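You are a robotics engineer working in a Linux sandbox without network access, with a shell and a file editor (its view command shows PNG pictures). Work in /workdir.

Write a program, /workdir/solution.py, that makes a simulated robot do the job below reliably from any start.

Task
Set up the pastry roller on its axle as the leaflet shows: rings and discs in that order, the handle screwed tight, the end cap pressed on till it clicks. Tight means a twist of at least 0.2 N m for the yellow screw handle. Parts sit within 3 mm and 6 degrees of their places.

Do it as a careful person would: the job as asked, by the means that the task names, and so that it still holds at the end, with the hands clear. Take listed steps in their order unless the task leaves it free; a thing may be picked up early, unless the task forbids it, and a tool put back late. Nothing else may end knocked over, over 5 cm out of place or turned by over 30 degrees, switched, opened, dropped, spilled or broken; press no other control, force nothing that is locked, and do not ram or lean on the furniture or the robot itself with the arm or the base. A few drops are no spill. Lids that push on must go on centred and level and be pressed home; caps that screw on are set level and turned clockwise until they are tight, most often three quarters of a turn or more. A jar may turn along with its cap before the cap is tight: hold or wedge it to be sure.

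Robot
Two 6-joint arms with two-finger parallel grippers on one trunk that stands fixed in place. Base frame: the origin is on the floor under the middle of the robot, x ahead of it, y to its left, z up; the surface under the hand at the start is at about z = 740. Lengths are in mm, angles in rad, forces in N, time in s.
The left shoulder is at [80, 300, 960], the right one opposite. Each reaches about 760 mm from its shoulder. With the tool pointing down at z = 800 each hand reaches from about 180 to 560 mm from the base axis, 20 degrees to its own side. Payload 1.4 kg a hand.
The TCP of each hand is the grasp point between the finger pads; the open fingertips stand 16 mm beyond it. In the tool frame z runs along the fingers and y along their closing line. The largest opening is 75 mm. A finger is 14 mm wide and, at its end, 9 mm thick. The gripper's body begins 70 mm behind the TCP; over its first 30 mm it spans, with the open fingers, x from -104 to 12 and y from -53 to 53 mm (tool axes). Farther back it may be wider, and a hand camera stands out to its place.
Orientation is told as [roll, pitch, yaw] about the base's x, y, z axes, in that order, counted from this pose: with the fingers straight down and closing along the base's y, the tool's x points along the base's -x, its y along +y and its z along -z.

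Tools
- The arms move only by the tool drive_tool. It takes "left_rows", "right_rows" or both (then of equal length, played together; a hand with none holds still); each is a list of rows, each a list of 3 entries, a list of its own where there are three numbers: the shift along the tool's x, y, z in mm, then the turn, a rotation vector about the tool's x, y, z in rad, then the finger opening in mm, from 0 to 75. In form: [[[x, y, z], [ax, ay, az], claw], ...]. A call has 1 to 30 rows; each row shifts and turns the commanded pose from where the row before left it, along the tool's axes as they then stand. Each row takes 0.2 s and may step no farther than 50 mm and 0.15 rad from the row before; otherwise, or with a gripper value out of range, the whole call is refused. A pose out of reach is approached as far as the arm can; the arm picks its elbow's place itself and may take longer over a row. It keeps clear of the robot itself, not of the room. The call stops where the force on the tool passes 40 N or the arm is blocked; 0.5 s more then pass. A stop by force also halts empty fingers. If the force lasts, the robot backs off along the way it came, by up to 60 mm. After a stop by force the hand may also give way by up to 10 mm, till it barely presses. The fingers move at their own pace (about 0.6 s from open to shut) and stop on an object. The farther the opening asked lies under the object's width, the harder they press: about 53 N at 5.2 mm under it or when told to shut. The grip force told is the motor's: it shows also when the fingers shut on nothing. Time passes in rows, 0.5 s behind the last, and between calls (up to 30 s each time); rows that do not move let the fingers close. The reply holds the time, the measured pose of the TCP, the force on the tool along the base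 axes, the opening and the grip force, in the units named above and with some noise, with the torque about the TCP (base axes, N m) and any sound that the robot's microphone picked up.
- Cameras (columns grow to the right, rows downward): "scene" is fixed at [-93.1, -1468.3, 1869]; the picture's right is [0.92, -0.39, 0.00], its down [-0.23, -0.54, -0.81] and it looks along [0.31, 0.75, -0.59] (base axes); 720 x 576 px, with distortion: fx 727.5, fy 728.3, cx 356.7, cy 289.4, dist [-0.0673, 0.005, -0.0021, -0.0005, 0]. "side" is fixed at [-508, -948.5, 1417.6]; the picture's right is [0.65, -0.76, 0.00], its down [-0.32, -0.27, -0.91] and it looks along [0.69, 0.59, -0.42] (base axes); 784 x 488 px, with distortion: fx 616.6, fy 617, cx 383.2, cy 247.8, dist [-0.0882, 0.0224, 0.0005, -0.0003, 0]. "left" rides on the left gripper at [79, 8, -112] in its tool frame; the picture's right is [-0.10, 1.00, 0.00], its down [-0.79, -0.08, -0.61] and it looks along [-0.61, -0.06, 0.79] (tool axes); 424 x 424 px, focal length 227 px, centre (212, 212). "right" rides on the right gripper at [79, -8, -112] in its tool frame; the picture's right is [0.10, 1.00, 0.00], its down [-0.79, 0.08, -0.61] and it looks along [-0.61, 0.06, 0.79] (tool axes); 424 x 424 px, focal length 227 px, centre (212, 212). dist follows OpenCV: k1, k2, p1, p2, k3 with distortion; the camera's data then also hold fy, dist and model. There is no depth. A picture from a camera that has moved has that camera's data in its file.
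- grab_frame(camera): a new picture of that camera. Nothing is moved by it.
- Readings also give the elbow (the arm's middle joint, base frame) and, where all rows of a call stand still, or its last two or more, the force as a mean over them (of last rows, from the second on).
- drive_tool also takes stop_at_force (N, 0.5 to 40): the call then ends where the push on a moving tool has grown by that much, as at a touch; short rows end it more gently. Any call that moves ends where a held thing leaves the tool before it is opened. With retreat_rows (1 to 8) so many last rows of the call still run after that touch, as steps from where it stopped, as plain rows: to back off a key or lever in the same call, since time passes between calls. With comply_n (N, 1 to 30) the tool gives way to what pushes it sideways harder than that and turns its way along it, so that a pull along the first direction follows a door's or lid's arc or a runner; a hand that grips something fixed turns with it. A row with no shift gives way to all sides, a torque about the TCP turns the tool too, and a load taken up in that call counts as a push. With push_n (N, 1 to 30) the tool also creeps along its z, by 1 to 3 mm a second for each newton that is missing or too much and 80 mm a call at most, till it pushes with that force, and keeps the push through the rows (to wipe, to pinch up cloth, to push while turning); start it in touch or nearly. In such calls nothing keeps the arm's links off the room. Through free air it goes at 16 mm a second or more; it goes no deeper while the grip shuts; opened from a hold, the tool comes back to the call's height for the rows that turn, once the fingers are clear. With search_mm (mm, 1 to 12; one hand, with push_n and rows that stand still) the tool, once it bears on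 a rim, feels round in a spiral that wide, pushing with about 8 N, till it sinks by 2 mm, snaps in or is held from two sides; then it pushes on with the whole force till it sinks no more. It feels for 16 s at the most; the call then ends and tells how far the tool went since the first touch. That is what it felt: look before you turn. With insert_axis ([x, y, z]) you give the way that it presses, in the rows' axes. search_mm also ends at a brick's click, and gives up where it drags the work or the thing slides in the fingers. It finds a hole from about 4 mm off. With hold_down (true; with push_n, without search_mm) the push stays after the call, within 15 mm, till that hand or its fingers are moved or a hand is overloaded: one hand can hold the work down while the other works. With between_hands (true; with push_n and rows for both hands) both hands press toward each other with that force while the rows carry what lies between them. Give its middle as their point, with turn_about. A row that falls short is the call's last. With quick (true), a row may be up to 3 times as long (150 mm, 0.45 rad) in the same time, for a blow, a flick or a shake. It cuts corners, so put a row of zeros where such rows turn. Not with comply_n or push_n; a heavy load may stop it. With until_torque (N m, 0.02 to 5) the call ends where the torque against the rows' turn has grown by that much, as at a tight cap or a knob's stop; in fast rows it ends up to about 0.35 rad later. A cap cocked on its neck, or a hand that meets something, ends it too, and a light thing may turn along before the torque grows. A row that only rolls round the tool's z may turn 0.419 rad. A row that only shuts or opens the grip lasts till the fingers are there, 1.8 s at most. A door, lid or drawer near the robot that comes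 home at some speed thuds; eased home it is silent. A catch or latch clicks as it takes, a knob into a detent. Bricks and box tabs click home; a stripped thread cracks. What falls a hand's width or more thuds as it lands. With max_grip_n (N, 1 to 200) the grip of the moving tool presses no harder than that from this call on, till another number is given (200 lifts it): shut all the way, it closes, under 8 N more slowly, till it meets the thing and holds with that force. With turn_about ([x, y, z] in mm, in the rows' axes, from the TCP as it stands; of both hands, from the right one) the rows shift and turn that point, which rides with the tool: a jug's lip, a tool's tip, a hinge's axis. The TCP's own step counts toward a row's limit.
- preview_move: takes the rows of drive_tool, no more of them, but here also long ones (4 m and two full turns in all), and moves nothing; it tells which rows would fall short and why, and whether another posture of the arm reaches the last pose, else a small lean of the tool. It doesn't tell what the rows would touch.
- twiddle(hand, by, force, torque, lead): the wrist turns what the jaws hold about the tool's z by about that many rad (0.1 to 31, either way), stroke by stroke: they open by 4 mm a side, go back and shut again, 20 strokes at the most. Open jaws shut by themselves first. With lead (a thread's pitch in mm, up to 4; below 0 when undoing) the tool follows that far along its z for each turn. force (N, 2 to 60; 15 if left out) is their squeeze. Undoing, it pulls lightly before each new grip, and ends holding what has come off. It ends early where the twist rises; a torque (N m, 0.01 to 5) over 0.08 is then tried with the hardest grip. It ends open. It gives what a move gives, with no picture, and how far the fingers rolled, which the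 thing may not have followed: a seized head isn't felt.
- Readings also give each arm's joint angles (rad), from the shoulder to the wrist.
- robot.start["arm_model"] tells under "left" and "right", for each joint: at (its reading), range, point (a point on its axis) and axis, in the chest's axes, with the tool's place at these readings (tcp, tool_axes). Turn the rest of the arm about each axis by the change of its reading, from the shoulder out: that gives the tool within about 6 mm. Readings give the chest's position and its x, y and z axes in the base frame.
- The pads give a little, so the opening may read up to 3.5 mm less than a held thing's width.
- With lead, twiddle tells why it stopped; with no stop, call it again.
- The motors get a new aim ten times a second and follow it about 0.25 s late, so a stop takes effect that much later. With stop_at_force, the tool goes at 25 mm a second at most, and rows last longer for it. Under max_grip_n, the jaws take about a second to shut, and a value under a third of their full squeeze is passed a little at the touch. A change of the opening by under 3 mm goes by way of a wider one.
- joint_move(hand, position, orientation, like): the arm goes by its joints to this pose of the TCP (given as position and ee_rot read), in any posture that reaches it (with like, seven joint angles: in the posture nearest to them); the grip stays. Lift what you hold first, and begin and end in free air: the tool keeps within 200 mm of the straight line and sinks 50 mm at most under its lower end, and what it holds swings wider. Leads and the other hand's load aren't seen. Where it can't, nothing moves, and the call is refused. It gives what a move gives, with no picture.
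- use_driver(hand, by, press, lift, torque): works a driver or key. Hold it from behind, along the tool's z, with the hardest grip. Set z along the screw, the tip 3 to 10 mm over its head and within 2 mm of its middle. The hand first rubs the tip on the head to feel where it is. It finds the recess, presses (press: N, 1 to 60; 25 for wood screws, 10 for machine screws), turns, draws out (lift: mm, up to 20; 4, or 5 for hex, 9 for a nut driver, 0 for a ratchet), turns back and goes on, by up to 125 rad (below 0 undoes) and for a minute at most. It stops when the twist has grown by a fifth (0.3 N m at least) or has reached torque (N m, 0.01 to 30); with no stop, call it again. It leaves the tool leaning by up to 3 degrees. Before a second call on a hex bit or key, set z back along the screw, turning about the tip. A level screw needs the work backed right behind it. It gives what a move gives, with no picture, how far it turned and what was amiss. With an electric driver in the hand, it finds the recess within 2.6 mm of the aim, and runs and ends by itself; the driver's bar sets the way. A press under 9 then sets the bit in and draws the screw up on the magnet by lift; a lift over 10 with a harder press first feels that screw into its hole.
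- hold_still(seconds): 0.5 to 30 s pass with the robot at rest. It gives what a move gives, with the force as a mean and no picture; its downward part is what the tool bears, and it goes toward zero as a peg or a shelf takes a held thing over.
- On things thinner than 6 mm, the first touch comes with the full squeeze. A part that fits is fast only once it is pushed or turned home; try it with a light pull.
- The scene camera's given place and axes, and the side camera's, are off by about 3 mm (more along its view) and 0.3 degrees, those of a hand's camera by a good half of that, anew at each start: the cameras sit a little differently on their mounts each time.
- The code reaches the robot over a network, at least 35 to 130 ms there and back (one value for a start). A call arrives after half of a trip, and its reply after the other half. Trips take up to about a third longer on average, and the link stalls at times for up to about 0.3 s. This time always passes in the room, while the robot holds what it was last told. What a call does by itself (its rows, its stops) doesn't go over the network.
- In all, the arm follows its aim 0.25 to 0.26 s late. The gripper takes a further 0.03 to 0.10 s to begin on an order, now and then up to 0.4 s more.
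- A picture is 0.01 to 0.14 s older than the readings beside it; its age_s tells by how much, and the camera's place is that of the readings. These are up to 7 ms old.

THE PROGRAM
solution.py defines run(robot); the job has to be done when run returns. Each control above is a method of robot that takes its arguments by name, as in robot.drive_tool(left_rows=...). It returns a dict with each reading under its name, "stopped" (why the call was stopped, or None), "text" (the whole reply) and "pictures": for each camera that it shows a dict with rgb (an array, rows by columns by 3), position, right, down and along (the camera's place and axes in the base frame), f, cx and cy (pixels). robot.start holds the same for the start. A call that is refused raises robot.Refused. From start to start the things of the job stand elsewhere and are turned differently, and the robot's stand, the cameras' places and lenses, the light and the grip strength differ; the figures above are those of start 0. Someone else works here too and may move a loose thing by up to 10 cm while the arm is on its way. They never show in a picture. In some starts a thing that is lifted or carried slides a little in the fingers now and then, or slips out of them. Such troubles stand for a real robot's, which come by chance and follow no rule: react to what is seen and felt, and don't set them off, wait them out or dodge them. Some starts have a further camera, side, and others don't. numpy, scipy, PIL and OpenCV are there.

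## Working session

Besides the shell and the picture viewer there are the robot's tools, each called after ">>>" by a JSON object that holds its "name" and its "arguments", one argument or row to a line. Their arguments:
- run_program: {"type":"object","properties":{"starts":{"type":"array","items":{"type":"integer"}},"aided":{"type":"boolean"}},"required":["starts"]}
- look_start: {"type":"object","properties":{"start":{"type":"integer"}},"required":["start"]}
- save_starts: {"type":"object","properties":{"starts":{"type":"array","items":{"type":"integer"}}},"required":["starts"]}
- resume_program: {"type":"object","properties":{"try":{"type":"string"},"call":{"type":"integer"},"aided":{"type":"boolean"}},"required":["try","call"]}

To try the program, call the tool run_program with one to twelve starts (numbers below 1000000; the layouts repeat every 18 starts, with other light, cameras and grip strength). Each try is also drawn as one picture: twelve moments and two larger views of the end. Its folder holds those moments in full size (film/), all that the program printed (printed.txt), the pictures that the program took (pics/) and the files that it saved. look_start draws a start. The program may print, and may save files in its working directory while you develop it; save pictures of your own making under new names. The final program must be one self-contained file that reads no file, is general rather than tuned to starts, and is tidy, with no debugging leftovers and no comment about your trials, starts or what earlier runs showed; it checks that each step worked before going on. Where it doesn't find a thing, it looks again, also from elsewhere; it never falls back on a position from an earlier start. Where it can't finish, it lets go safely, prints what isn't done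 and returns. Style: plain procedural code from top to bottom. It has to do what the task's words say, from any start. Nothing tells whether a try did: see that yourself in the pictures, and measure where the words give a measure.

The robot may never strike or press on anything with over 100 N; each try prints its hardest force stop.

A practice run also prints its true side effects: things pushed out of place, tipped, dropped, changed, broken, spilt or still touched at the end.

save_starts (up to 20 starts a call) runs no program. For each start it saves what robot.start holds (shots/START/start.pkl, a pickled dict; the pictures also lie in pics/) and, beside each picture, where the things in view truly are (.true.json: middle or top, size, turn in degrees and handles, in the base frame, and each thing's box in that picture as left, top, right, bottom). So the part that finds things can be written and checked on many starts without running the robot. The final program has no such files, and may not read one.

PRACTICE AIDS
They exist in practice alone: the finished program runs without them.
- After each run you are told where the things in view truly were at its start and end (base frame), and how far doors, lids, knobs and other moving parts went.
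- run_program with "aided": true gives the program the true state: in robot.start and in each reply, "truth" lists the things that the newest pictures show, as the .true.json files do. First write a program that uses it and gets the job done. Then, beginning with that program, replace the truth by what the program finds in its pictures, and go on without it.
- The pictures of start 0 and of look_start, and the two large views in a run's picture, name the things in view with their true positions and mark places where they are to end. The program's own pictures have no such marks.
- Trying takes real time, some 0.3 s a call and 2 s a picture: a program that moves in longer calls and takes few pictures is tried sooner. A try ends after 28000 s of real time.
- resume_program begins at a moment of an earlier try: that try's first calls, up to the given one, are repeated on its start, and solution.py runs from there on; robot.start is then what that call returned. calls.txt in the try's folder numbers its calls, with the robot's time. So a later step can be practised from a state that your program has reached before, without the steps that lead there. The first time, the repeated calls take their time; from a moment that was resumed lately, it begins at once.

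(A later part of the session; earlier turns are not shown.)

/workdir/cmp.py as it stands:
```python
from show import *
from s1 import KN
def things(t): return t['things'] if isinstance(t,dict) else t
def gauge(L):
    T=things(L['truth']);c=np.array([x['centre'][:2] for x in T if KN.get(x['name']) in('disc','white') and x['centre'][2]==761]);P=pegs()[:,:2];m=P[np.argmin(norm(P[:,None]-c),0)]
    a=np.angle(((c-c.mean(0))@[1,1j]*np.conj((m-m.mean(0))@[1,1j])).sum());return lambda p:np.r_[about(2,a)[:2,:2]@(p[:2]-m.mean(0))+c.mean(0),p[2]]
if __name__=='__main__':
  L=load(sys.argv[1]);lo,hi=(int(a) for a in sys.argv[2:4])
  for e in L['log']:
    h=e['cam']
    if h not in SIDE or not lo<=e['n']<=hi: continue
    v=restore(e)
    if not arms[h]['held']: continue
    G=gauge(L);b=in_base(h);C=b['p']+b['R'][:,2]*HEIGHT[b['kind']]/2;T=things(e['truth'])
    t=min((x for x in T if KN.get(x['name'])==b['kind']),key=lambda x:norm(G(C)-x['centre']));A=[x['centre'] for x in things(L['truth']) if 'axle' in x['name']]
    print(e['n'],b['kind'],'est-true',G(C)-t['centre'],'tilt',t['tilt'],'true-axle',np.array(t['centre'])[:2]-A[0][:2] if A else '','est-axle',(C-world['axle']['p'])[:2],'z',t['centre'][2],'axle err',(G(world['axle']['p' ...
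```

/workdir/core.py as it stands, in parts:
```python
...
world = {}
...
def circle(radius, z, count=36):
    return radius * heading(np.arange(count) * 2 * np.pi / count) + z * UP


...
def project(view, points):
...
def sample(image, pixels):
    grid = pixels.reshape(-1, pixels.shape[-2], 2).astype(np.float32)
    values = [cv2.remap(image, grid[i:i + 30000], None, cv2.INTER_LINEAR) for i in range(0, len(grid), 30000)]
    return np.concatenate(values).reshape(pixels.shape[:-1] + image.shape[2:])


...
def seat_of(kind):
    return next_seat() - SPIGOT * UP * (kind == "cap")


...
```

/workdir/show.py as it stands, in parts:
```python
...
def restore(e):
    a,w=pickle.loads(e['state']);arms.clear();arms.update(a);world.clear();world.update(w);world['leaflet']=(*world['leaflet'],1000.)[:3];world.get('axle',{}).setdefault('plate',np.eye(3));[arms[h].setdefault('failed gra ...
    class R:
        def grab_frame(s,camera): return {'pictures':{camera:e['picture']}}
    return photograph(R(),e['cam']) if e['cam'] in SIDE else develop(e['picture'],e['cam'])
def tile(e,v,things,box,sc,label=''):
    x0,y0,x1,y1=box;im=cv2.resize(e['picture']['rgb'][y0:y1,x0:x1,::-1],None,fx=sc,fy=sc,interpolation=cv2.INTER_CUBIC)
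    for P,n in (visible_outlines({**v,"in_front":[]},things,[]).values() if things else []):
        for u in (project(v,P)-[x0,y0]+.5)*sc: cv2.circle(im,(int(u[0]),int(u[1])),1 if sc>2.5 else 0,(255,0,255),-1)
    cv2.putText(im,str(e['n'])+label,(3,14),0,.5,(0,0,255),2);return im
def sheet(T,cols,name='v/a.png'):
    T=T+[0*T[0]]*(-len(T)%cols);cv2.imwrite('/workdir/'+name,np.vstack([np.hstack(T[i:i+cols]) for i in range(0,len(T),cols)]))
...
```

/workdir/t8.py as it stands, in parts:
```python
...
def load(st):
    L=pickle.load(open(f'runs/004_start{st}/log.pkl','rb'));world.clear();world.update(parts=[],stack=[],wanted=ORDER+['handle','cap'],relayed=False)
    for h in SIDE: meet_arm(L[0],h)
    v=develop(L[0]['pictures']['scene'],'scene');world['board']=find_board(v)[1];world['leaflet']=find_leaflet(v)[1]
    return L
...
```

>>> {"name": "run_program", "arguments": {
  "starts": [90,95,97,117,118,119,120,121,122,123,124,125],
  "aided": true
}}

```text
start 90: the program ran to its end; ended at 693 s after 322 calls; force stops 0; side effects: none; picture: runs/028_start90/film.png
truly, at the start (base frame, mm): white guide ring middle [401.0, -313.0, 761.0], turned -94.0 degrees; yellow fluted disc middle [328.0, -135.0, 761.0], turned -94.0 degrees; orange ribbed ring middle [521.0, -450.0, 749.0], turned -167.0 degrees; yellow fluted disc middle [407.0, -227.0, 761.0], turned -94.0 degrees; green dotted ring middle [475.0, -41.0, 749.0], turned 1.0 degrees; yellow fluted disc middle [487.0, -320.0, 761.0], turned -94.0 degrees; blue grooved ring middle [320.0, -406.0, 749.0], turned 18.0 degrees; yellow fluted disc middle [322.0, -221.0, 761.0], turned -94.0 degrees; white guide ring middle [500.0, -148.0, 761.0], turned -94.0 degrees; yellow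 screw handle middle [624.0, -367.0, 772.0], turned 151.0 degrees; black end cap middle [489.0, -537.0, 749.0], turned -15.0 degrees; clear gift box middle [383.0, 278.0, 758.0], turned -90.0 degrees; roller axle middle [388.0, -432.0, 844.0], turned -90.0 degrees; wooden peg board middle [407.0, -227.0, 751.0], turned -94.0 degrees; yellow pineapple cookie middle [326.0, 126.0, 757.0], turned -90.0 degrees; brown cocoa cookie middle [392.0, 126.0, 757.0], turned -90.0 degrees
truly, at the end (base frame, mm): white guide ring middle [388.0, -432.0, 819.0], turned -145.0 degrees; yellow fluted disc middle [388.0, -432.0, 857.0], turned -157.0 degrees; orange ribbed ring middle [388.0, -432.0, 843.0], turned -148.0 degrees; yellow fluted disc middle [388.0, -432.0, 884.0], turned -128.0 degrees; green dotted ring middle [388.0, -432.0, 870.0], turned -54.0 degrees; yellow fluted disc middle [388.0, -432.0, 829.0], turned -67.0 degrees; blue grooved ring middle [389.0, -432.0, 898.0], turned 29.0 degrees; yellow fluted disc middle [388.0, -432.0, 912.0], turned -157.0 degrees; white guide ring middle [388.0, -432.0, 922.0], turned -146.0 degrees; yellow screw handle middle [624.0, -367.0, 772.0], turned 151.0 degrees; black end cap middle [489.0, -537.0, 749.0], turned -15.0 degrees; roller axle middle [388.0, -432.0, 844.0], turned -90.0 degrees; clear gift box middle [383.0, 278.0, 758.0], turned -90.0 degrees; red divider strip middle [517.0, 373.0, 760.0], turned -90.0 degrees
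Not finished: the white guide ring is not to be found. Still to go on: white guide ring, screw handle, end cap.

start 95: the program ran to its end; ended at 955 s after 439 calls; force stops 0; side effects: none; picture: runs/028_start95/film.png
truly, at the start (base frame, mm): white guide ring middle [427.0, 0.0, 761.0], turned -45.0 degrees; yellow fluted disc middle [244.0, 61.0, 761.0], turned -45.0 degrees; orange ribbed ring middle [449.0, -141.0, 749.0], turned -163.0 degrees; yellow fluted disc middle [366.0, 61.0, 761.0], turned -45.0 degrees; green dotted ring middle [672.0, -44.0, 749.0], turned 24.0 degrees; yellow fluted disc middle [487.0, 61.0, 761.0], turned -45.0 degrees; blue grooved ring middle [564.0, 22.0, 749.0], turned 110.0 degrees; yellow fluted disc middle [305.0, 0.0, 761.0], turned -45.0 degrees; white guide ring middle [365.0, 183.0, 761.0], turned -45.0 degrees; yellow screw handle middle [599.0, -91.0, 772.0], turned -43.0 degrees; black end cap middle [547.0, 220.0, 749.0], turned -137.0 degrees; wooden peg board middle [366.0, 61.0, 751.0], turned -45.0 degrees; roller axle middle [509.0, -102.0, 844.0], turned -45.0 degrees; yellow pineapple cookie middle [164.0, 249.0, 757.0], turned -45.0 degrees; brown cocoa cookie middle [211.0, 296.0, 757.0], turned -45.0 degrees; brown cocoa cookie middle [117.0, 202.0, 757.0], turned -45.0 degrees
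truly, at the end (base frame, mm): white guide ring middle [509.0, -101.0, 819.0], turned -60.0 degrees; yellow fluted disc middle [509.0, -101.0, 885.0], turned -113.0 degrees; orange ribbed ring middle [509.0, -101.0, 843.0], turned -170.0 degrees; yellow fluted disc middle [509.0, -101.0, 829.0], turned -83.0 degrees; green dotted ring middle [509.0, -102.0, 871.0], turned 9.0 degrees; yellow fluted disc middle [509.0, -102.0, 857.0], turned -22.0 degrees; blue grooved ring middle [509.0, -101.0, 899.0], turned 120.0 degrees; yellow fluted disc middle [509.0, -101.0, 913.0], turned -93.0 degrees; white guide ring middle [510.0, -102.0, 923.0], turned -100.0 degrees; yellow screw handle middle [509.0, -101.0, 960.0], turned -70.0 degrees; black end cap middle [509.0, -101.0, 993.0], turned -169.0 degrees; brown cocoa cookie middle [257.0, 436.0, 757.0], turned -45.0 degrees; yellow pineapple cookie middle [211.0, 389.0, 757.0], turned -45.0 degrees; yellow pineapple cookie middle [304.0, 389.0, 757.0], turned -45.0 degrees; white sugar cookie middle [164.0, 342.0, 757.0], turned -45.0 degrees; brown cocoa cookie middle [211.0, 296.0, 757.0], turned -45.0 degrees
The roller is set up.

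start 97: the program ran to its end; ended at 1200 s after 726 calls; force stops 0; side effects: none; picture: runs/028_start97/film.png
truly, at the start (base frame, mm): white guide ring middle [479.0, -29.0, 761.0], turned -48.0 degrees; yellow fluted disc middle [300.0, 41.0, 761.0], turned -48.0 degrees; orange ribbed ring middle [710.0, -29.0, 749.0], turned 80.0 degrees; yellow fluted disc middle [421.0, 35.0, 761.0], turned -48.0 degrees; green dotted ring middle [581.0, -67.0, 749.0], turned 28.0 degrees; yellow fluted disc middle [542.0, 28.0, 761.0], turned -48.0 degrees; blue grooved ring middle [286.0, 166.0, 749.0], turned -138.0 degrees; yellow fluted disc middle [357.0, -23.0, 761.0], turned -48.0 degrees; white guide ring middle [427.0, 156.0, 761.0], turned -48.0 degrees; yellow screw handle middle [564.0, 201.0, 772.0], turned -72.0 degrees; black end cap middle [523.0, -252.0, 749.0], turned -42.0 degrees; brown cocoa cookie middle [153.0, 167.0, 757.0], turned -45.0 degrees; yellow pineapple cookie middle [199.0, 214.0, 757.0], turned -45.0 degrees; brown cocoa cookie middle [246.0, 260.0, 757.0], turned -45.0 degrees; brown cocoa cookie middle [153.0, 260.0, 757.0], turned -45.0 degrees; roller axle middle [545.0, -137.0, 844.0], turned -45.0 degrees
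truly, at the end (base frame, mm): white guide ring middle [544.0, -137.0, 819.0], turned -71.0 degrees; yellow fluted disc middle [545.0, -137.0, 857.0], turned -115.0 degrees; orange ribbed ring middle [544.0, -137.0, 843.0], turned 73.0 degrees; yellow fluted disc middle [545.0, -137.0, 885.0], turned -86.0 degrees; green dotted ring middle [545.0, -137.0, 871.0], turned 33.0 degrees; yellow fluted disc middle [544.0, -137.0, 913.0], turned -25.0 degrees; blue grooved ring middle [544.0, -137.0, 899.0], turned 177.0 degrees; yellow fluted disc middle [545.0, -137.0, 829.0], turned -55.0 degrees; white guide ring middle [544.0, -137.0, 923.0], turned -70.0 degrees; yellow screw handle middle [544.0, -137.0, 960.0], turned -71.0 degrees; black end cap middle [544.0, -137.0, 993.0], turned -49.0 degrees; leaflet middle [310.0, 661.0, 873.0], turned -45.0 degrees; brown cocoa cookie middle [293.0, 400.0, 757.0], turned -45.0 degrees; yellow pineapple cookie middle [246.0, 354.0, 757.0], turned -45.0 degrees; red divider strip middle [113.0, 570.0, 760.0], turned -45.0 degrees; red divider strip middle [89.0, 546.0, 760.0], turned -45.0 degrees
The roller is set up.

start 117: the program ran to its end; ended at 793 s after 389 calls; force stops 0; side effects: none; picture: runs/028_start117/film.png
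truly, at the start (base frame, mm): white guide ring middle [358.0, -364.0, 761.0], turned -88.0 degrees; yellow fluted disc middle [267.0, -195.0, 761.0], turned -88.0 degrees; orange ribbed ring middle [404.0, -83.0, 749.0], turned 27.0 degrees; yellow fluted disc middle [355.0, -278.0, 761.0], turned -88.0 degrees; green dotted ring middle [270.0, -472.0, 749.0], turned 46.0 degrees; yellow fluted disc middle [444.0, -361.0, 761.0], turned -88.0 degrees; blue grooved ring middle [574.0, -297.0, 749.0], turned -92.0 degrees; yellow fluted disc middle [269.0, -281.0, 761.0], turned -88.0 degrees; white guide ring middle [438.0, -189.0, 761.0], turned -88.0 degrees; yellow screw handle middle [442.0, -540.0, 772.0], turned -149.0 degrees; black end cap middle [560.0, -515.0, 749.0], turned 168.0 degrees; clear gift box middle [333.0, 228.0, 758.0], turned -90.0 degrees; roller axle middle [338.0, -482.0, 844.0], turned -90.0 degrees; red divider strip middle [467.0, 323.0, 760.0], turned -90.0 degrees; red divider strip middle [500.0, 323.0, 760.0], turned -90.0 degrees; red divider strip middle [533.0, 323.0, 760.0], turned -90.0 degrees
truly, at the end (base frame, mm): white guide ring middle [338.0, -482.0, 923.0], turned -80.0 degrees; yellow fluted disc middle [338.0, -482.0, 885.0], turned -168.0 degrees; orange ribbed ring middle [338.0, -482.0, 843.0], turned -38.0 degrees; yellow fluted disc middle [338.0, -482.0, 829.0], turned -137.0 degrees; green dotted ring middle [338.0, -482.0, 871.0], turned 12.0 degrees; yellow fluted disc middle [338.0, -482.0, 913.0], turned -78.0 degrees; blue grooved ring middle [338.0, -482.0, 899.0], turned -126.0 degrees; yellow fluted disc middle [338.0, -482.0, 857.0], turned -146.0 degrees; white guide ring middle [338.0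, -482.0, 819.0], turned -128.0 degrees; yellow screw handle middle [338.0, -482.0, 960.0], turned -157.0 degrees; black end cap middle [338.0, -482.0, 992.0], turned 160.0 degrees; roller axle middle [338.0, -482.0, 844.0], turned -90.0 degrees; wooden peg board middle [355.0, -278.0, 751.0], turned -88.0 degrees; clear gift box middle [333.0, 228.0, 758.0], turned -90.0 degrees; red divider strip middle [467.0, 323.0, 760.0], turned -90.0 degrees; red divider strip middle [500.0, 323.0, 760.0], turned -90.0 degrees
The roller is set up.

start 118: the program ran to its end; ended at 752 s after 379 calls; force stops 0; side effects: none; picture: runs/028_start118/film.png
truly, at the start (base frame, mm): white guide ring middle [410.0, -378.0, 761.0], turned -87.0 degrees; yellow fluted disc middle [315.0, -210.0, 761.0], turned -87.0 degrees; orange ribbed ring middle [492.0, -525.0, 749.0], turned -9.0 degrees; yellow fluted disc middle [406.0, -292.0, 761.0], turned -87.0 degrees; green dotted ring middle [612.0, -474.0, 749.0], turned -64.0 degrees; yellow fluted disc middle [496.0, -373.0, 761.0], turned -87.0 degrees; blue grooved ring middle [425.0, -91.0, 749.0], turned 30.0 degrees; yellow fluted disc middle [320.0, -296.0, 761.0], turned -87.0 degrees; white guide ring middle [487.0, -201.0, 761.0], turned -87.0 degrees; yellow screw handle middle [606.0, -240.0, 772.0], turned 105.0 degrees; black end cap middle [601.0, -295.0, 749.0], turned -109.0 degrees; roller axle middle [388.0, -482.0, 844.0], turned -90.0 degrees; clear gift box middle [383.0, 228.0, 758.0], turned -90.0 degrees; wooden peg board middle [406.0, -292.0, 751.0], turned -87.0 degrees; red divider strip middle [517.0, 323.0, 760.0], turned -90.0 degrees; yellow pineapple cookie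 middle [326.0, 76.0, 757.0], turned -90.0 degrees
truly, at the end (base frame, mm): white guide ring middle [388.0, -482.0, 819.0], turned -93.0 degrees; yellow fluted disc middle [388.0, -482.0, 829.0], turned -163.0 degrees; orange ribbed ring middle [388.0, -482.0, 843.0], turned -41.0 degrees; yellow fluted disc middle [388.0, -482.0, 857.0], turned -140.0 degrees; green dotted ring middle [388.0, -482.0, 871.0], turned -76.0 degrees; yellow fluted disc middle [388.0, -482.0, 913.0], turned -73.0 degrees; blue grooved ring middle [388.0, -482.0, 899.0], turned -30.0 degrees; yellow fluted disc middle [388.0, -482.0, 885.0], turned -138.0 degrees; white guide ring middle [388.0, -481.0, 923.0], turned -161.0 degrees; yellow screw handle middle [388.0, -482.0, 960.0], turned 89.0 degrees; black end cap middle [388.0, -482.0, 993.0], turned -137.0 degrees; roller axle middle [388.0, -482.0, 844.0], turned -90.0 degrees; wooden peg board middle [406.0, -291.0, 751.0], turned -87.0 degrees; clear gift box middle [383.0, 228.0, 758.0], turned -90.0 degrees
The roller is set up.

start 119: the program ran to its end; ended at 983 s after 470 calls; force stops 0; side effects: none; picture: runs/028_start119/film.png
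truly, at the start (base frame, mm): white guide ring middle [450.0, 21.0, 761.0], turned -45.0 degrees; yellow fluted disc middle [267.0, 82.0, 761.0], turned -45.0 degrees; orange ribbed ring middle [489.0, 210.0, 749.0], turned -66.0 degrees; yellow fluted disc middle [389.0, 82.0, 761.0], turned -45.0 degrees; green dotted ring middle [555.0, 155.0, 749.0], turned 2.0 degrees; yellow fluted disc middle [510.0, 82.0, 761.0], turned -45.0 degrees; blue grooved ring middle [350.0, -89.0, 749.0], turned 22.0 degrees; yellow fluted disc middle [328.0, 21.0, 761.0], turned -45.0 degrees; white guide ring middle [389.0, 204.0, 761.0], turned -45.0 degrees; yellow screw handle middle [563.0, 25.0, 772.0], turned 10.0 degrees; black end cap middle [633.0, 37.0, 749.0], turned -66.0 degrees; brown cocoa cookie middle [211.0, 296.0, 757.0], turned -45.0 degrees; yellow pineapple cookie middle [164.0, 249.0, 757.0], turned -45.0 degrees; yellow pineapple cookie middle [304.0, 389.0, 757.0], turned -45.0 degrees; long cookie tray middle [187.0, 319.0, 744.0], turned -45.0 degrees; wooden peg board middle [389.0, 82.0, 751.0], turned -45.0 degrees
truly, at the end (base frame, mm): white guide ring middle [509.0, -102.0, 923.0], turned -31.0 degrees; yellow fluted disc middle [509.0, -101.0, 829.0], turned -112.0 degrees; orange ribbed ring middle [509.0, -101.0, 843.0], turned -125.0 degrees; yellow fluted disc middle [509.0, -101.0, 857.0], turned -45.0 degrees; green dotted ring middle [509.0, -101.0, 871.0], turned -66.0 degrees; yellow fluted disc middle [509.0, -102.0, 913.0], turned -24.0 degrees; blue grooved ring middle [509.0, -102.0, 899.0], turned 9.0 degrees; yellow fluted disc middle [509.0, -101.0, 885.0], turned -84.0 degrees; white guide ring middle [509.0, -101.0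, 819.0], turned -67.0 degrees; yellow screw handle middle [509.0, -102.0, 960.0], turned 68.0 degrees; black end cap middle [509.0, -102.0, 992.0], turned -62.0 degrees; brown cocoa cookie middle [257.0, 436.0, 757.0], turned -45.0 degrees; yellow pineapple cookie middle [211.0, 389.0, 757.0], turned -45.0 degrees; yellow pineapple cookie middle [304.0, 389.0, 757.0], turned -45.0 degrees; white sugar cookie middle [164.0, 342.0, 757.0], turned -45.0 degrees; leaflet middle [275.0, 696.0, 873.0], turned -45.0 degrees
The roller is set up.

start 120: the program ran to its end; ended at 932 s after 445 calls; force stops 0; side effects: none; picture: runs/028_start120/film.png
truly, at the start (base frame, mm): white guide ring middle [414.0, 127.0, 761.0], turned -45.0 degrees; yellow fluted disc middle [232.0, 188.0, 761.0], turned -45.0 degrees; orange ribbed ring middle [610.0, 38.0, 749.0], turned -37.0 degrees; yellow fluted disc middle [354.0, 188.0, 761.0], turned -45.0 degrees; green dotted ring middle [547.0, 216.0, 749.0], turned 65.0 degrees; yellow fluted disc middle [475.0, 188.0, 761.0], turned -45.0 degrees; blue grooved ring middle [307.0, 376.0, 749.0], turned -148.0 degrees; yellow fluted disc middle [293.0, 127.0, 761.0], turned -45.0 degrees; white guide ring middle [354.0, 310.0, 761.0], turned -45.0 degrees; yellow screw handle middle [523.0, 79.0, 772.0], turned -8.0 degrees; black end cap middle [523.0, 287.0, 749.0], turned 162.0 degrees; brown cocoa cookie middle [175.0, 402.0, 757.0], turned -45.0 degrees; long cookie tray middle [152.0, 425.0, 744.0], turned -45.0 degrees; wooden peg board middle [354.0, 188.0, 751.0], turned -45.0 degrees; yellow pineapple cookie middle [269.0, 495.0, 757.0], turned -45.0 degrees; roller axle middle [474.0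, 4.0, 844.0], turned -45.0 degrees
truly, at the end (base frame, mm): white guide ring middle [473.0, 5.0, 923.0], turned -52.0 degrees; yellow fluted disc middle [473.0, 4.0, 857.0], turned -168.0 degrees; orange ribbed ring middle [473.0, 4.0, 843.0], turned -52.0 degrees; yellow fluted disc middle [473.0, 5.0, 885.0], turned -56.0 degrees; green dotted ring middle [473.0, 5.0, 871.0], turned 44.0 degrees; yellow fluted disc middle [473.0, 4.0, 913.0], turned -81.0 degrees; blue grooved ring middle [473.0, 5.0, 899.0], turned -148.0 degrees; yellow fluted disc middle [473.0, 4.0, 829.0], turned -74.0 degrees; white guide ring middle [474.0, 4.0, 819.0], turned -75.0 degrees; yellow screw handle middle [474.0, 4.0, 960.0], turned 30.0 degrees; black end cap middle [474.0, 4.0, 993.0], turned 131.0 degrees; yellow pineapple cookie middle [175.0, 495.0, 757.0], turned -45.0 degrees; brown cocoa cookie middle [175.0, 402.0, 757.0], turned -45.0 degrees; yellow pineapple cookie middle [269.0, 495.0, 757.0], turned -45.0 degrees; brown cocoa cookie middle [222.0, 542.0, 757.0], turned -45.0 degrees; long cookie tray middle [152.0, 425.0, 744.0], turned -45.0 degrees
The roller is set up.

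start 121: the program ran to its end; ended at 1066 s after 538 calls; force stops 0; side effects: none; picture: runs/028_start121/film.png
truly, at the start (base frame, mm): white guide ring middle [433.0, -11.0, 761.0], turned -50.0 degrees; yellow fluted disc middle [256.0, 64.0, 761.0], turned -50.0 degrees; orange ribbed ring middle [633.0, -131.0, 749.0], turned 21.0 degrees; yellow fluted disc middle [377.0, 54.0, 761.0], turned -50.0 degrees; green dotted ring middle [295.0, 223.0, 749.0], turned -135.0 degrees; yellow fluted disc middle [499.0, 44.0, 761.0], turned -50.0 degrees; blue grooved ring middle [322.0, 119.0, 765.0], turned -50.0 degrees; yellow fluted disc middle [312.0, -2.0, 761.0], turned -50.0 degrees; white guide ring middle [387.0, 175.0, 761.0], turned -50.0 degrees; yellow screw handle middle [585.0, 134.0, 772.0], turned -21.0 degrees; black end cap middle [625.0, -35.0, 749.0], turned 70.0 degrees; wooden peg board middle [377.0, 54.0, 751.0], turned -50.0 degrees; yellow pineapple cookie middle [164.0, 249.0, 757.0], turned -45.0 degrees; brown cocoa cookie middle [211.0, 296.0, 757.0], turned -45.0 degrees; roller axle middle [509.0, -102.0, 844.0], turned -45.0 degrees; long cookie tray middle [187.0, 319.0, 744.0], turned -45.0 degrees
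truly, at the end (base frame, mm): white guide ring middle [509.0, -102.0, 923.0], turned -32.0 degrees; yellow fluted disc middle [509.0, -102.0, 857.0], turned -109.0 degrees; orange ribbed ring middle [509.0, -102.0, 843.0], turned 31.0 degrees; yellow fluted disc middle [509.0, -102.0, 885.0], turned -87.0 degrees; green dotted ring middle [509.0, -102.0, 871.0], turned -177.0 degrees; yellow fluted disc middle [509.0, -102.0, 913.0], turned -21.0 degrees; blue grooved ring middle [509.0, -102.0, 899.0], turned -103.0 degrees; yellow fluted disc middle [509.0, -102.0, 829.0], turned -84.0 degrees; white guide ring middle [509.0, -102.0, 819.0], turned -71.0 degrees; yellow screw handle middle [509.0, -102.0, 960.0], turned 11.0 degrees; black end cap middle [509.0, -102.0, 993.0], turned 58.0 degrees; brown cocoa cookie middle [257.0, 436.0, 757.0], turned -45.0 degrees; yellow pineapple cookie middle [211.0, 389.0, 757.0], turned -45.0 degrees; yellow pineapple cookie middle [304.0, 389.0, 757.0], turned -45.0 degrees; white sugar cookie middle [164.0, 342.0, 757.0], turned -45.0 degrees; leaflet middle [275.0, 696.0, 873.0], turned -45.0 degrees
The roller is set up.

start 122: the program ran to its end; ended at 1074 s after 590 calls; force stops 0; side effects: none; picture: runs/028_start122/film.png
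truly, at the start (base frame, mm): white guide ring middle [412.0, 31.0, 761.0], turned -48.0 degrees; yellow fluted disc middle [233.0, 101.0, 761.0], turned -48.0 degrees; orange ribbed ring middle [272.0, 283.0, 749.0], turned -75.0 degrees; yellow fluted disc middle [355.0, 95.0, 761.0], turned -48.0 degrees; green dotted ring middle [567.0, -91.0, 749.0], turned -149.0 degrees; yellow fluted disc middle [476.0, 89.0, 761.0], turned -48.0 degrees; blue grooved ring middle [538.0, 207.0, 749.0], turned -132.0 degrees; yellow fluted disc middle [291.0, 37.0, 761.0], turned -48.0 degrees; white guide ring middle [361.0, 216.0, 761.0], turned -48.0 degrees; yellow screw handle middle [557.0, 15.0, 772.0], turned 65.0 degrees; black end cap middle [619.0, -29.0, 749.0], turned 129.0 degrees; wooden peg board middle [355.0, 95.0, 751.0], turned -48.0 degrees; roller axle middle [474.0, -66.0, 844.0], turned -45.0 degrees; brown cocoa cookie middle [175.0, 331.0, 757.0], turned -45.0 degrees; yellow pineapple cookie middle [129.0, 284.0, 757.0], turned -45.0 degrees; long cookie tray middle [152.0, 354.0, 744.0], turned -45.0 degrees
truly, at the end (base frame, mm): white guide ring middle [473.0, -66.0, 923.0], turned -53.0 degrees; yellow fluted disc middle [473.0, -66.0, 857.0], turned -106.0 degrees; orange ribbed ring middle [473.0, -66.0, 843.0], turned -122.0 degrees; yellow fluted disc middle [473.0, -66.0, 885.0], turned -42.0 degrees; green dotted ring middle [473.0, -66.0, 871.0], turned -132.0 degrees; yellow fluted disc middle [473.0, -66.0, 913.0], turned -87.0 degrees; blue grooved ring middle [473.0, -66.0, 899.0], turned -162.0 degrees; yellow fluted disc middle [473.0, -66.0, 829.0], turned -74.0 degrees; white guide ring middle [474.0, -66.0, 819.0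], turned -97.0 degrees; yellow screw handle middle [474.0, -66.0, 960.0], turned 143.0 degrees; black end cap middle [474.0, -66.0, 993.0], turned 108.0 degrees; brown cocoa cookie middle [222.0, 471.0, 757.0], turned -45.0 degrees; yellow pineapple cookie middle [175.0, 424.0, 757.0], turned -45.0 degrees; yellow pineapple cookie middle [269.0, 424.0, 757.0], turned -45.0 degrees; white sugar cookie middle [129.0, 378.0, 757.0], turned -45.0 degrees; brown cocoa cookie middle [175.0, 331.0, 757.0], turned -45.0 degrees
The roller is set up.

start 123: the program ran to its end; ended at 956 s after 444 calls; force stops 0; side effects: none; picture: runs/028_start123/film.png
truly, at the start (base frame, mm): white guide ring middle [389.0, 121.0, 761.0], turned -44.0 degrees; yellow fluted disc middle [205.0, 178.0, 761.0], turned -44.0 degrees; orange ribbed ring middle [489.0, 18.0, 749.0], turned 46.0 degrees; yellow fluted disc middle [327.0, 180.0, 761.0], turned -44.0 degrees; green dotted ring middle [586.0, 73.0, 749.0], turned 112.0 degrees; yellow fluted disc middle [449.0, 182.0, 761.0], turned -44.0 degrees; blue grooved ring middle [411.0, 332.0, 749.0], turned 136.0 degrees; yellow fluted disc middle [267.0, 119.0, 761.0], turned -44.0 degrees; white guide ring middle [325.0, 302.0, 761.0], turned -44.0 degrees; yellow screw handle middle [546.0, 153.0, 772.0], turned -138.0 degrees; black end cap middle [558.0, -103.0, 749.0], turned 47.0 degrees; roller axle middle [438.0, -31.0, 844.0], turned -45.0 degrees; wooden peg board middle [327.0, 180.0, 751.0], turned -44.0 degrees; brown cocoa cookie middle [140.0, 366.0, 757.0], turned -45.0 degrees; long cookie tray middle [117.0, 390.0, 744.0], turned -45.0 degrees; yellow pineapple cookie middle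 [233.0, 460.0, 757.0], turned -45.0 degrees
truly, at the end (base frame, mm): white guide ring middle [438.0, -31.0, 819.0], turned -53.0 degrees; yellow fluted disc middle [438.0, -31.0, 913.0], turned -130.0 degrees; orange ribbed ring middle [438.0, -31.0, 843.0], turned 127.0 degrees; yellow fluted disc middle [438.0, -31.0, 857.0], turned -65.0 degrees; green dotted ring middle [438.0, -31.0, 871.0], turned 103.0 degrees; yellow fluted disc middle [438.0, -31.0, 885.0], turned -88.0 degrees; blue grooved ring middle [438.0, -31.0, 899.0], turned 87.0 degrees; yellow fluted disc middle [438.0, -31.0, 829.0], turned -74.0 degrees; white guide ring middle [438.0, -31.0, 923.0], turned -77.0 degrees; yellow screw handle middle [438.0, -31.0, 960.0], turned -167.0 degrees; black end cap middle [438.0, -31.0, 993.0], turned 61.0 degrees; yellow pineapple cookie middle [233.0, 460.0, 757.0], turned -45.0 degrees; brown cocoa cookie middle [186.0, 506.0, 757.0], turned -45.0 degrees; yellow pineapple cookie middle [140.0, 460.0, 757.0], turned -45.0 degrees; brown cocoa cookie middle [140.0, 366.0, 757.0], turned -45.0 degrees; long cookie tray middle [117.0, 390.0, 744.0], turned -45.0 degrees
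The roller is set up.

start 124: the program ran to its end; ended at 783 s after 390 calls; force stops 0; side effects: none; picture: runs/028_start124/film.png
truly, at the start (base frame, mm): white guide ring middle [413.0, -333.0, 761.0], turned -103.0 degrees; yellow fluted disc middle [367.0, -146.0, 761.0], turned -103.0 degrees; orange ribbed ring middle [303.0, -360.0, 754.0], turned 142.0 degrees; yellow fluted disc middle [432.0, -249.0, 761.0], turned -103.0 degrees; green dotted ring middle [432.0, -548.0, 753.0], turned -39.0 degrees; yellow fluted disc middle [496.0, -352.0, 761.0], turned -103.0 degrees; blue grooved ring middle [455.0, -104.0, 753.0], turned -151.0 degrees; yellow fluted disc middle [348.0, -230.0, 761.0], turned -103.0 degrees; white guide ring middle [534.0, -184.0, 761.0], turned -103.0 degrees; yellow screw handle middle [581.0, -573.0, 772.0], turned -38.0 degrees; black end cap middle [620.0, -292.0, 749.0], turned 104.0 degrees; clear gift box middle [383.0, 228.0, 758.0], turned -90.0 degrees; roller axle middle [388.0, -482.0, 844.0], turned -90.0 degrees; wooden peg board middle [432.0, -249.0, 751.0], turned -103.0 degrees; red divider strip middle [517.0, 323.0, 760.0], turned -90.0 degrees; yellow pineapple cookie middle [326.0, 76.0, 757.0], turned -90.0 degrees
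truly, at the end (base frame, mm): white guide ring middle [388.0, -482.0, 923.0], turned -159.0 degrees; yellow fluted disc middle [388.0, -482.0, 913.0], turned -168.0 degrees; orange ribbed ring middle [388.0, -482.0, 843.0], turned 168.0 degrees; yellow fluted disc middle [388.0, -482.0, 829.0], turned -166.0 degrees; green dotted ring middle [388.0, -482.0, 871.0], turned -37.0 degrees; yellow fluted disc middle [388.0, -482.0, 857.0], turned -167.0 degrees; blue grooved ring middle [388.0, -482.0, 899.0], turned 153.0 degrees; yellow fluted disc middle [388.0, -482.0, 885.0], turned -138.0 degrees; white guide ring middle [388.0, -482.0, 819.0], turned -155.0 degrees; yellow screw handle middle [388.0, -482.0, 960.0], turned -43.0 degrees; black end cap middle [388.0, -482.0, 992.0], turned 74.0 degrees; roller axle middle [388.0, -482.0, 844.0], turned -91.0 degrees; clear gift box middle [383.0, 228.0, 758.0], turned -90.0 degrees; wooden peg board middle [431.0, -249.0, 751.0], turned -103.0 degrees; red divider strip middle [517.0, 323.0, 760.0], turned -90.0 degrees
The roller is set up.

start 125: the program ran to its end; ended at 964 s after 460 calls; force stops 0; side effects: none; picture: runs/028_start125/film.png
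truly, at the start (base frame, mm): white guide ring middle [386.0, 85.0, 761.0], turned -44.0 degrees; yellow fluted disc middle [202.0, 142.0, 761.0], turned -44.0 degrees; orange ribbed ring middle [381.0, 349.0, 749.0], turned -57.0 degrees; yellow fluted disc middle [324.0, 144.0, 761.0], turned -44.0 degrees; green dotted ring middle [217.0, 309.0, 749.0], turned 146.0 degrees; yellow fluted disc middle [445.0, 147.0, 761.0], turned -44.0 degrees; blue grooved ring middle [538.0, 111.0, 749.0], turned -91.0 degrees; yellow fluted disc middle [264.0, 82.0, 761.0], turned -44.0 degrees; white guide ring middle [321.0, 266.0, 761.0], turned -44.0 degrees; yellow screw handle middle [573.0, -65.0, 772.0], turned 124.0 degrees; black end cap middle [409.0, 285.0, 749.0], turned 23.0 degrees; roller axle middle [438.0, -31.0, 844.0], turned -45.0 degrees; brown cocoa cookie middle [140.0, 366.0, 757.0], turned -45.0 degrees; yellow pineapple cookie middle [233.0, 460.0, 757.0], turned -45.0 degrees; yellow pineapple cookie middle [93.0, 320.0, 757.0], turned -45.0 degrees; wooden peg board middle [324.0, 144.0, 751.0], turned -44.0 degrees
truly, at the end (base frame, mm): white guide ring middle [438.0, -31.0, 923.0], turned -87.0 degrees; yellow fluted disc middle [438.0, -31.0, 913.0], turned -125.0 degrees; orange ribbed ring middle [438.0, -31.0, 843.0], turned -116.0 degrees; yellow fluted disc middle [438.0, -31.0, 857.0], turned -57.0 degrees; green dotted ring middle [438.0, -31.0, 871.0], turned 115.0 degrees; yellow fluted disc middle [438.0, -31.0, 885.0], turned -88.0 degrees; blue grooved ring middle [438.0, -31.0, 899.0], turned -111.0 degrees; yellow fluted disc middle [438.0, -31.0, 829.0], turned -71.0 degrees; white guide ring middle [439.0, -31.0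, 819.0], turned -64.0 degrees; yellow screw handle middle [438.0, -31.0, 960.0], turned 133.0 degrees; black end cap middle [438.0, -31.0, 992.0], turned -16.0 degrees; yellow pineapple cookie middle [233.0, 460.0, 757.0], turned -45.0 degrees; brown cocoa cookie middle [187.0, 506.0, 757.0], turned -45.0 degrees; yellow pineapple cookie middle [140.0, 460.0, 757.0], turned -45.0 degrees; brown cocoa cookie middle [140.0, 366.0, 757.0], turned -45.0 degrees; white sugar cookie middle [93.0, 413.0, 757.0], turned -45.0 degrees
The roller is set up.
```

```bash
cd /workdir; python3 ev.py 028; awk '/SAVED a_8/{f=1} f' runs/028_start90/say.txt | grep -v settle | cut -c1-150 | head -36
```

```text
028_start117 wR dR oR dR gR dR bR dR wR hR sp7.6 thr-7 sp7.7 T0.32 T0.40 cR sp11.1 h h sp10.4 snap15 | call 389 real 1353 cpu 127.
028_start118 wR dR oR <81 gripoff 4mm 0.04rad 0.88> dR <103 slid 8mm 0.05rad 0.90> gR dR <144 gripoff 5mm 0.03rad 0.78> bR dR wR hR <221 seen 8mm 0.98> h sp7.8 thr-8 sp7.4 T0.34 T0.48 cR sp10.7 snap15 | call 379 real 1285 cpu 131.
028_start119 wR dR oL oL s dR dR gL gL dR dR bR dR wR hR sp7.7 thr-8 sp6.2 T0.35 T0.73 <408 axle [ 2.  2. -0.] 0.86> cL cL h h h h h sp9.4 snap15 | call 470 real 1553 cpu 186.
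028_start120 wR dR oR dR <117 gripoff 6mm 0.03rad 0.82> s gL gL <164 seen 2mm 0.11> gL dL bL s dL wL hL sp8.5 thr-7 sp6.0 T0.36 <417 axle [ 3. -0. -0.] 0.94> cL sp9.0 snap15 <441 axle [ 0. -1.  3.] 0.98> | call 445 real 1530 cpu 187.
028_start121 SEARCH-green wR dR oR dR gR dR s bR dR wR hR h sp7.5 thr-8 <280 slid 4mm 0.01rad 0.84> sp7.7 T0.47 cL cL <417 seen 8mm 0.62> h sp8.1 <[452] NOTE ['stops so far: 1', 'stopped in row 5 (left hand): the arm was blocked; the commanded pose is now the measured one']> <[453] NOTE ['stops so far: 2', 'stopped in row 8 (left hand): the arm was blocked; the commanded pose is now the measured one']> <[454] NOTE ['stops so far: 3', 'stopped in row 9 (left hand): the arm was blocked; the commanded pose is now the measured one']> ! ! ! ! ! <461 slid 1mm 0.12rad 0.69> ! ! ! ! ! ! ! ! ! ! cR ! ! cR ! ! <476 seen 8mm 1.00> ! ! ! ! ! ! ! ! ! ! ! ! ! ! ! sp11.8 ! ! ! ! ! ! h ! ! ! ! ! ! h ! ! ! ! ! ! h ! ! ! ! h ! ! ! ! ! h ! ! ! ! ! ! ! ! sp8.5 ! snap15 ! ! ! ! ! ! | call 538 real 1631 cpu 188.
028_start122 wR s dR oR dR gR dR bL bL dL wL hR hR sp6.5 thr-8 sp7.0 T0.35 T0.70 cL cL <411 gripoff 5mm 0.04rad 0.84> h h sp11.2 h h h h h h h h h cL h h sp14.7 h h h h h sp10.9 snap15 | call 590 real 1641 cpu 178.
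028_start123 wR dR oL oL <121 axle [-1.  1.  2.] 0.86> dL gL dL bL dL* dR dR <241 gripoff 3mm 0.01rad 0.94> wL wL hL sp8.0 thr-8 sp7.2 T0.33 T0.63 cR cR sp7.6 snap15 | call 444 real 1556 cpu 195.
028_start124 wR dR oR dR gR gR dR bR dR wR hR sp9.0 thr-8 sp6.9 T0.34 T0.33 T0.41 cR sp9.5 snap15 | call 390 real 1315 cpu 131.
028_start125 wR dR oL oL dL gL* gL dL bL dL* dR dR wR hR sp7.8 thr-8 sp6.2 T0.23 T0.44 cL cL h h sp9.2 snap15 | call 460 real 1621 cpu 204.
028_start90 wR <59 axle [ 0. -1.  0.] 0.30> dR oR dR gR dR bR dR wR <236 axle [-1.  0.  0.] 0.30> <238 axle [-0.  0.  0.] 0.30> <240 axle [-0.  0.  0.] 0.30> SEARCH-white SEARCH-white SEARCH-white SEARCH-white SEARCH-white SEARCH-white SEARCH-white SEARCH-white SEARCH-white SEARCH-white SEARCH-white SEARCH-white SEARCH-white SEARCH-white SEARCH-white SEARCH-white SEARCH-white SEARCH-white SEARCH-white SEARCH-white SEARCH-white SEARCH-white | call 322 real 1076 cpu 195.
028_start95 wR dR oR dR DRAG DRAG <151 seen 15mm 0.87> gL s dR dR bR s dR <229 gripoff 3mm 0.01rad 0.86> wR hR h sp7.9 thr-7 sp7.2 T0.33 T0.54 cL cL h h sp8.7 snap15 | call 439 real 1568 cpu 199.
028_start97 gR* wR dR DRAG <100 seen 11mm 0.82> oR s s s s h s h dR gR dR bR dR wR hL* hL h sp7.5 thr-8 sp6.3 T0.34 T0.28 T0.58 cR cR h h h h h h h sp14.3 h h h h cR sp13.4 h h h h h sp10.6 snap15 <722 axle [2. 1. 8.] 1.00> | call 726 real 1858 cpu 194.
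SAVED a_8 at call 215
PLAN white [ 492.6  -149.47  756.  ] ('right', np.float64(0.5093952667817646), np.float64(0.5235987755982988), None)
  travel right 2 22.0 [ 490.42 -150.69  816.86]
 [217] picture right
  bearing [0. 0. 0.] [0. 0. 0.] [0. 0.] [0]
  seen white [ 493.5  -148.89  756.  ] [0.9  0.58 0.  ] [0. 0. 1.] 0.98 True [0.86 0.6  0.98]
  grip 53.6 [-0.13 -0.34 -0.72]
 [224] picture right
  hold [ 5.12  0.01 14.51] [ 1.19  0.1  -0.05] [ 0.   -0.01 -0.  ] 0.82 0.82 53.6
  travel right 2 22.0 [ 376.02 -432.08  978.69]
 [226] picture right
  hold [ 6.3   0.11 14.46] [0.   0.13 0.07] [ 0.    0.01 -0.  ] 0.87 0.87 53.6
  bearing [ 0.   -0.3   1.31] [0.2  0.11 0.22] [0.   0.68] [392]
  refit 31 [ 0.01  0.04 -1.91 -1.45 -0.61 -0.31  0.52 -0.03] rms 1.08
 [228] picture right
  hold [ 6.31  0.24 14.53] [ 0.09 -0.01 -0.09] [ 0. -0. -0.] 0.86 0.86 53.6
  sink [ 0.13 -0.31  0.85] [ 0.  -0.4  0.6]
  hop (0, 0) [ 0.13 -0.31 -7.15]
  sink [ 0.26 -0.33  0.38] [ 1.  -0.9  1.3]
  down 19.34910113220019 [  0.26  -0.33 -21.62] [ 1.  -0.9  1.3]
 [236] picture right
  on axle white [-1.26  0.3   0.07] [-0.   -0.01  1.  ] 0.30 7
  travel right 1 22.0 [ 352.22 -526.82 1024.57]
 [238] picture right
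  bearing [0.03 0.62 3.19] [-0.55  0.17  0.08] [0.   0.38] [175]
  on axle white [-0.44  0.03  0.02] [-0.01  0.    1.  ] 0.30 7
  travel right 1 22.0 [ 403.6  -392.55  992.97]
 [240] picture right
  bearing [-0.24 -0.22  0.32] [0.19 0.01 0.24] [0.   0.25] [104]
  on axle white [-0.19  0.21  0.43] [-0.01  0.    1.  ] 0.30 7
 SEARCH white [ 492.6  -149.47  756.  ]
  travel right 1 22.0 [ 433.03 -261.49  994.53]
 [242] picture right
  bearing [ 0.84 -0.28 -1.55] [ 0.07 -0.08 -0.04] [1. 0.] [251]
  refit 32 [-0.24 -0.07  1.01  0.06  1.39  0.35  0.    0.  ] rms 1.07
  travel right 1 22.0 [ 191.69 -474.8  1079.42]
```

```bash
cd /workdir; python3 - <<'EOF'
from cmp import *
T=[]
for a in ['028_start90:59','028_start90:236','028_start90:238','028_start90:240','028_start90:217','028_start90:242']:
    run,n=a.split(':');L=load(run);e=[e for e in L['log'] if e['n']==int(n)][0];v=restore(e);h=e['cam']
    T.append(tile(e,v,[],[0,0,424,300],1.1,' '+run))
    f=project(v,seat_of('white')+circle(17,10,6));print(n,world['gains'],sample(v['image'],f).round().tolist())
sheet(T,3)
EOF
awk '/SAVED a_10/{f=1} f' runs/028_start121/say.txt | grep -v "settle\|NOTE ..stops so far: [0-9]*'\]" | cut -c1-170 | head -60
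```

```text
59 {'scene': array([1.3, 1.3, 1.4], dtype=float32), 'right': array([1.1, 1.2, 1.2], dtype=float32)} [[109.0, 128.0, 124.0], [126.0, 149.0, 148.0], [148.0, 174.0, 176.0], [174.0, 205.0, 209.0], [172.0, 205.0, 208.0], [151.0, 180.0, 182.0]]
236 {'scene': array([1.3, 1.3, 1.4], dtype=float32), 'right': array([1. , 1.1, 1.1], dtype=float32)} [[108.0, 130.0, 125.0], [120.0, 145.0, 140.0], [154.0, 185.0, 184.0], [174.0, 210.0, 210.0], [153.0, 183.0, 183.0], [134.0, 160.0, 158.0]]
238 {'scene': array([1.3, 1.3, 1.4], dtype=float32), 'right': array([1. , 1.1, 1.1], dtype=float32)} [[154.0, 182.0, 179.0], [105.0, 128.0, 129.0], [157.0, 187.0, 184.0], [162.0, 195.0, 192.0], [157.0, 188.0, 184.0], [151.0, 179.0, 176.0]]
240 {'scene': array([1.3, 1.3, 1.4], dtype=float32), 'right': array([1. , 1.1, 1.1], dtype=float32)} [[177.0, 211.0, 213.0], [188.0, 223.0, 227.0], [200.0, 237.0, 242.0], [200.0, 238.0, 242.0], [193.0, 229.0, 234.0], [190.0, 227.0, 229.0]]
217 {'scene': array([1.3, 1.3, 1.4], dtype=float32), 'right': array([1.2, 1.1, 1.1], dtype=float32)} [[0.0, 0.0, 0.0], [0.0, 0.0, 0.0], [0.0, 0.0, 0.0], [0.0, 0.0, 0.0], [0.0, 0.0, 0.0], [0.0, 0.0, 0.0]]
242 {'scene': array([1.3, 1.3, 1.4], dtype=float32), 'right': array([1.3, 1.2, 1.2], dtype=float32)} [[0.0, 0.0, 0.0], [0.0, 0.0, 0.0], [0.0, 0.0, 0.0], [0.0, 0.0, 0.0], [0.0, 0.0, 0.0], [0.0, 0.0, 0.0]]
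SAVED a_10 at call 386
PLAN cap [629.4  -35.61 740.  ] ('left', np.float64(-0.8816670049017912), np.float64(0.8726646259971648), None)
  travel right 1 22.0 [ 219.75 -468.38 1071.3 ]
  travel left 1 50.0 [ 242.02  267.21 1052.41]
 [390] picture left
  bearing [-0.75 -4.06 -0.31] [-0.81 -1.67  1.41] [0.76 0.  ] [157, 158, 158]
  refit 1 [ 0.08 -0.01  0.01  0.02 -0.   -0.03  0.    0.  ] rms 0.03
  travel left 1 50.0 [260.06 -72.35 897.97]
 [392] picture left
  bearing [ 0.4  -3.76 -6.95] [ 1.33 -0.24  0.23] [0.35 0.51] [149, 153, 153]
  refit 2 [-0.19  0.5   0.03 -0.2  -0.03 -0.05  0.01  0.01] rms 0.23
  travel left 2 50.0 [195.85 141.89 927.07]
 [394] picture left
  bearing [-2.08 -4.58  6.96] [ 1.37  0.42 -0.07] [0.   0.64] [107, 118, 41]
  travel left 1 50.0 [433.81 105.62 949.5 ]
 [397] picture left
  bearing [-0.44 -1.6  -5.71] [-0.24 -0.34 -0.19] [0.85 0.45] [301, 343, 331]
  refit 3 [ 0.44  0.27  1.27 -0.18  0.72 -0.07  0.    0.  ] rms 0.47
  travel left 1 22.0 [239.09 390.17 941.65]
 [399] picture left
  bearing [-0.57  5.96  3.76] [ 0.7  -0.61  0.24] [0.61 0.31] [158]
  refit 4 [ 0.36 -0.78  0.17 -0.88 -0.01 -0.63  0.    0.  ] rms 0.70
  bearing [0.31 1.06 0.78] [-0.23  0.19  0.  ] [0.78 0.  ] [166]
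  bearing [ 0.17 -0.76  0.78] [ 0.22 -0.02  0.05] [0.32 0.52] [142]
  bearing [-2.3   0.26  0.75] [ 0.7  -0.09 -0.39] [0.   0.69] [120]
  bearing [1.16 0.13 1.84] [ 0.03  0.12 -0.03] [0.83 0.35] [283]
  bearing [-1.46  1.98  1.57] [ 0.14 -0.08  0.06] [0.59 0.3 ] [152]
  refit 5 [ 0.38 -0.32  0.08 -0.65 -0.17 -0.48  0.    0.  ] rms 0.52
  bearing [0.07 0.84 0.  ] [-0.18  0.13  0.08] [0.76 0.  ] [164]
  bearing [ 0.12 -0.57 -0.18] [ 0.25 -0.05  0.09] [0.34 0.62] [158]
  bearing [-1.74  0.52  1.12] [ 0.5  -0.26 -0.15] [0.   0.65] [99]
  bearing [ 0.67 -1.05 -0.64] [ 0.08  0.09 -0.04] [0.83 0.38] [306]
  bearing [-1.17  1.63  1.48] [ 0.13 -0.05  0.02] [0.58 0.31] [152]
  refit 5 [ 0.33 -0.54  0.03 -0.74 -0.02 -0.37  0.    0.  ] rms 0.50
  travel left 1 22.0 [315.06 157.86 824.59]
 [401] picture left
  bearing [ 1.61 -1.13  0.8 ] [ 0.15  0.23 -0.04] [0.28 0.38] [173]
  refit 6 [-0.2   0.23 -0.32 -0.31 -0.26  0.35  0.    0.  ] rms 0.49
  travel left 1 22.0 [459.15  37.69 842.38]
 [403] picture left
  bearing [-0.51  1.08  3.04] [ 0.51 -0.02 -0.19] [0.   0.52] [122]
  travel left 1 22.0 [293.11  51.78 878.75]
 [405] picture left
  bearing [-2.26  0.99  1.64] [ 0.74 -0.41 -0.18] [0.   0.64] [139]
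  refit 7 [ 0.33 -0.2  -0.37 -1.21  1.29  0.13 -0.74  0.03] rms 0.53
  travel left 1 22.0 [ 394.61 -123.23  889.38]
 [407] picture left
  bearing [-2.19 -2.28  0.36] [0.09 0.03 0.02] [0.27 0.64] [257]
  refit 8 [ 0.73  0.41 -0.9   0.06 -0.18 -0.6   0.01 -1.69] rms 0.73
  travel left 2 22.0 [395.91  25.95 823.87]
 [409] picture left
  bearing [ 1.81 -0.37  0.92] [-0.03  0.21 -0.04] [0.8  0.53] [165]
  refit 9 [-0.85  0.24 -0.71  0.3   0.3   0.12 -0.43 -0.22] rms 0.73
  travel left 2 22.0 [365.17 -87.9  862.4 ]
 [411] picture left
  bearing [ 1.12 -0.07  4.11] [ 1.37  0.68 -0.31] [0.   0.63] [163]
  refit 10 [-0.19  0.03 -1.24 -2.51 -0.27  0.42  0.23  0.34] rms 0.76
  travel left 1 22.0 [361.08 185.6  841.37]
 [413] picture left
  bearing [0.15 0.24 0.91] [ 0.25  0.16 -0.14] [0.35 0.  ] [120]
```

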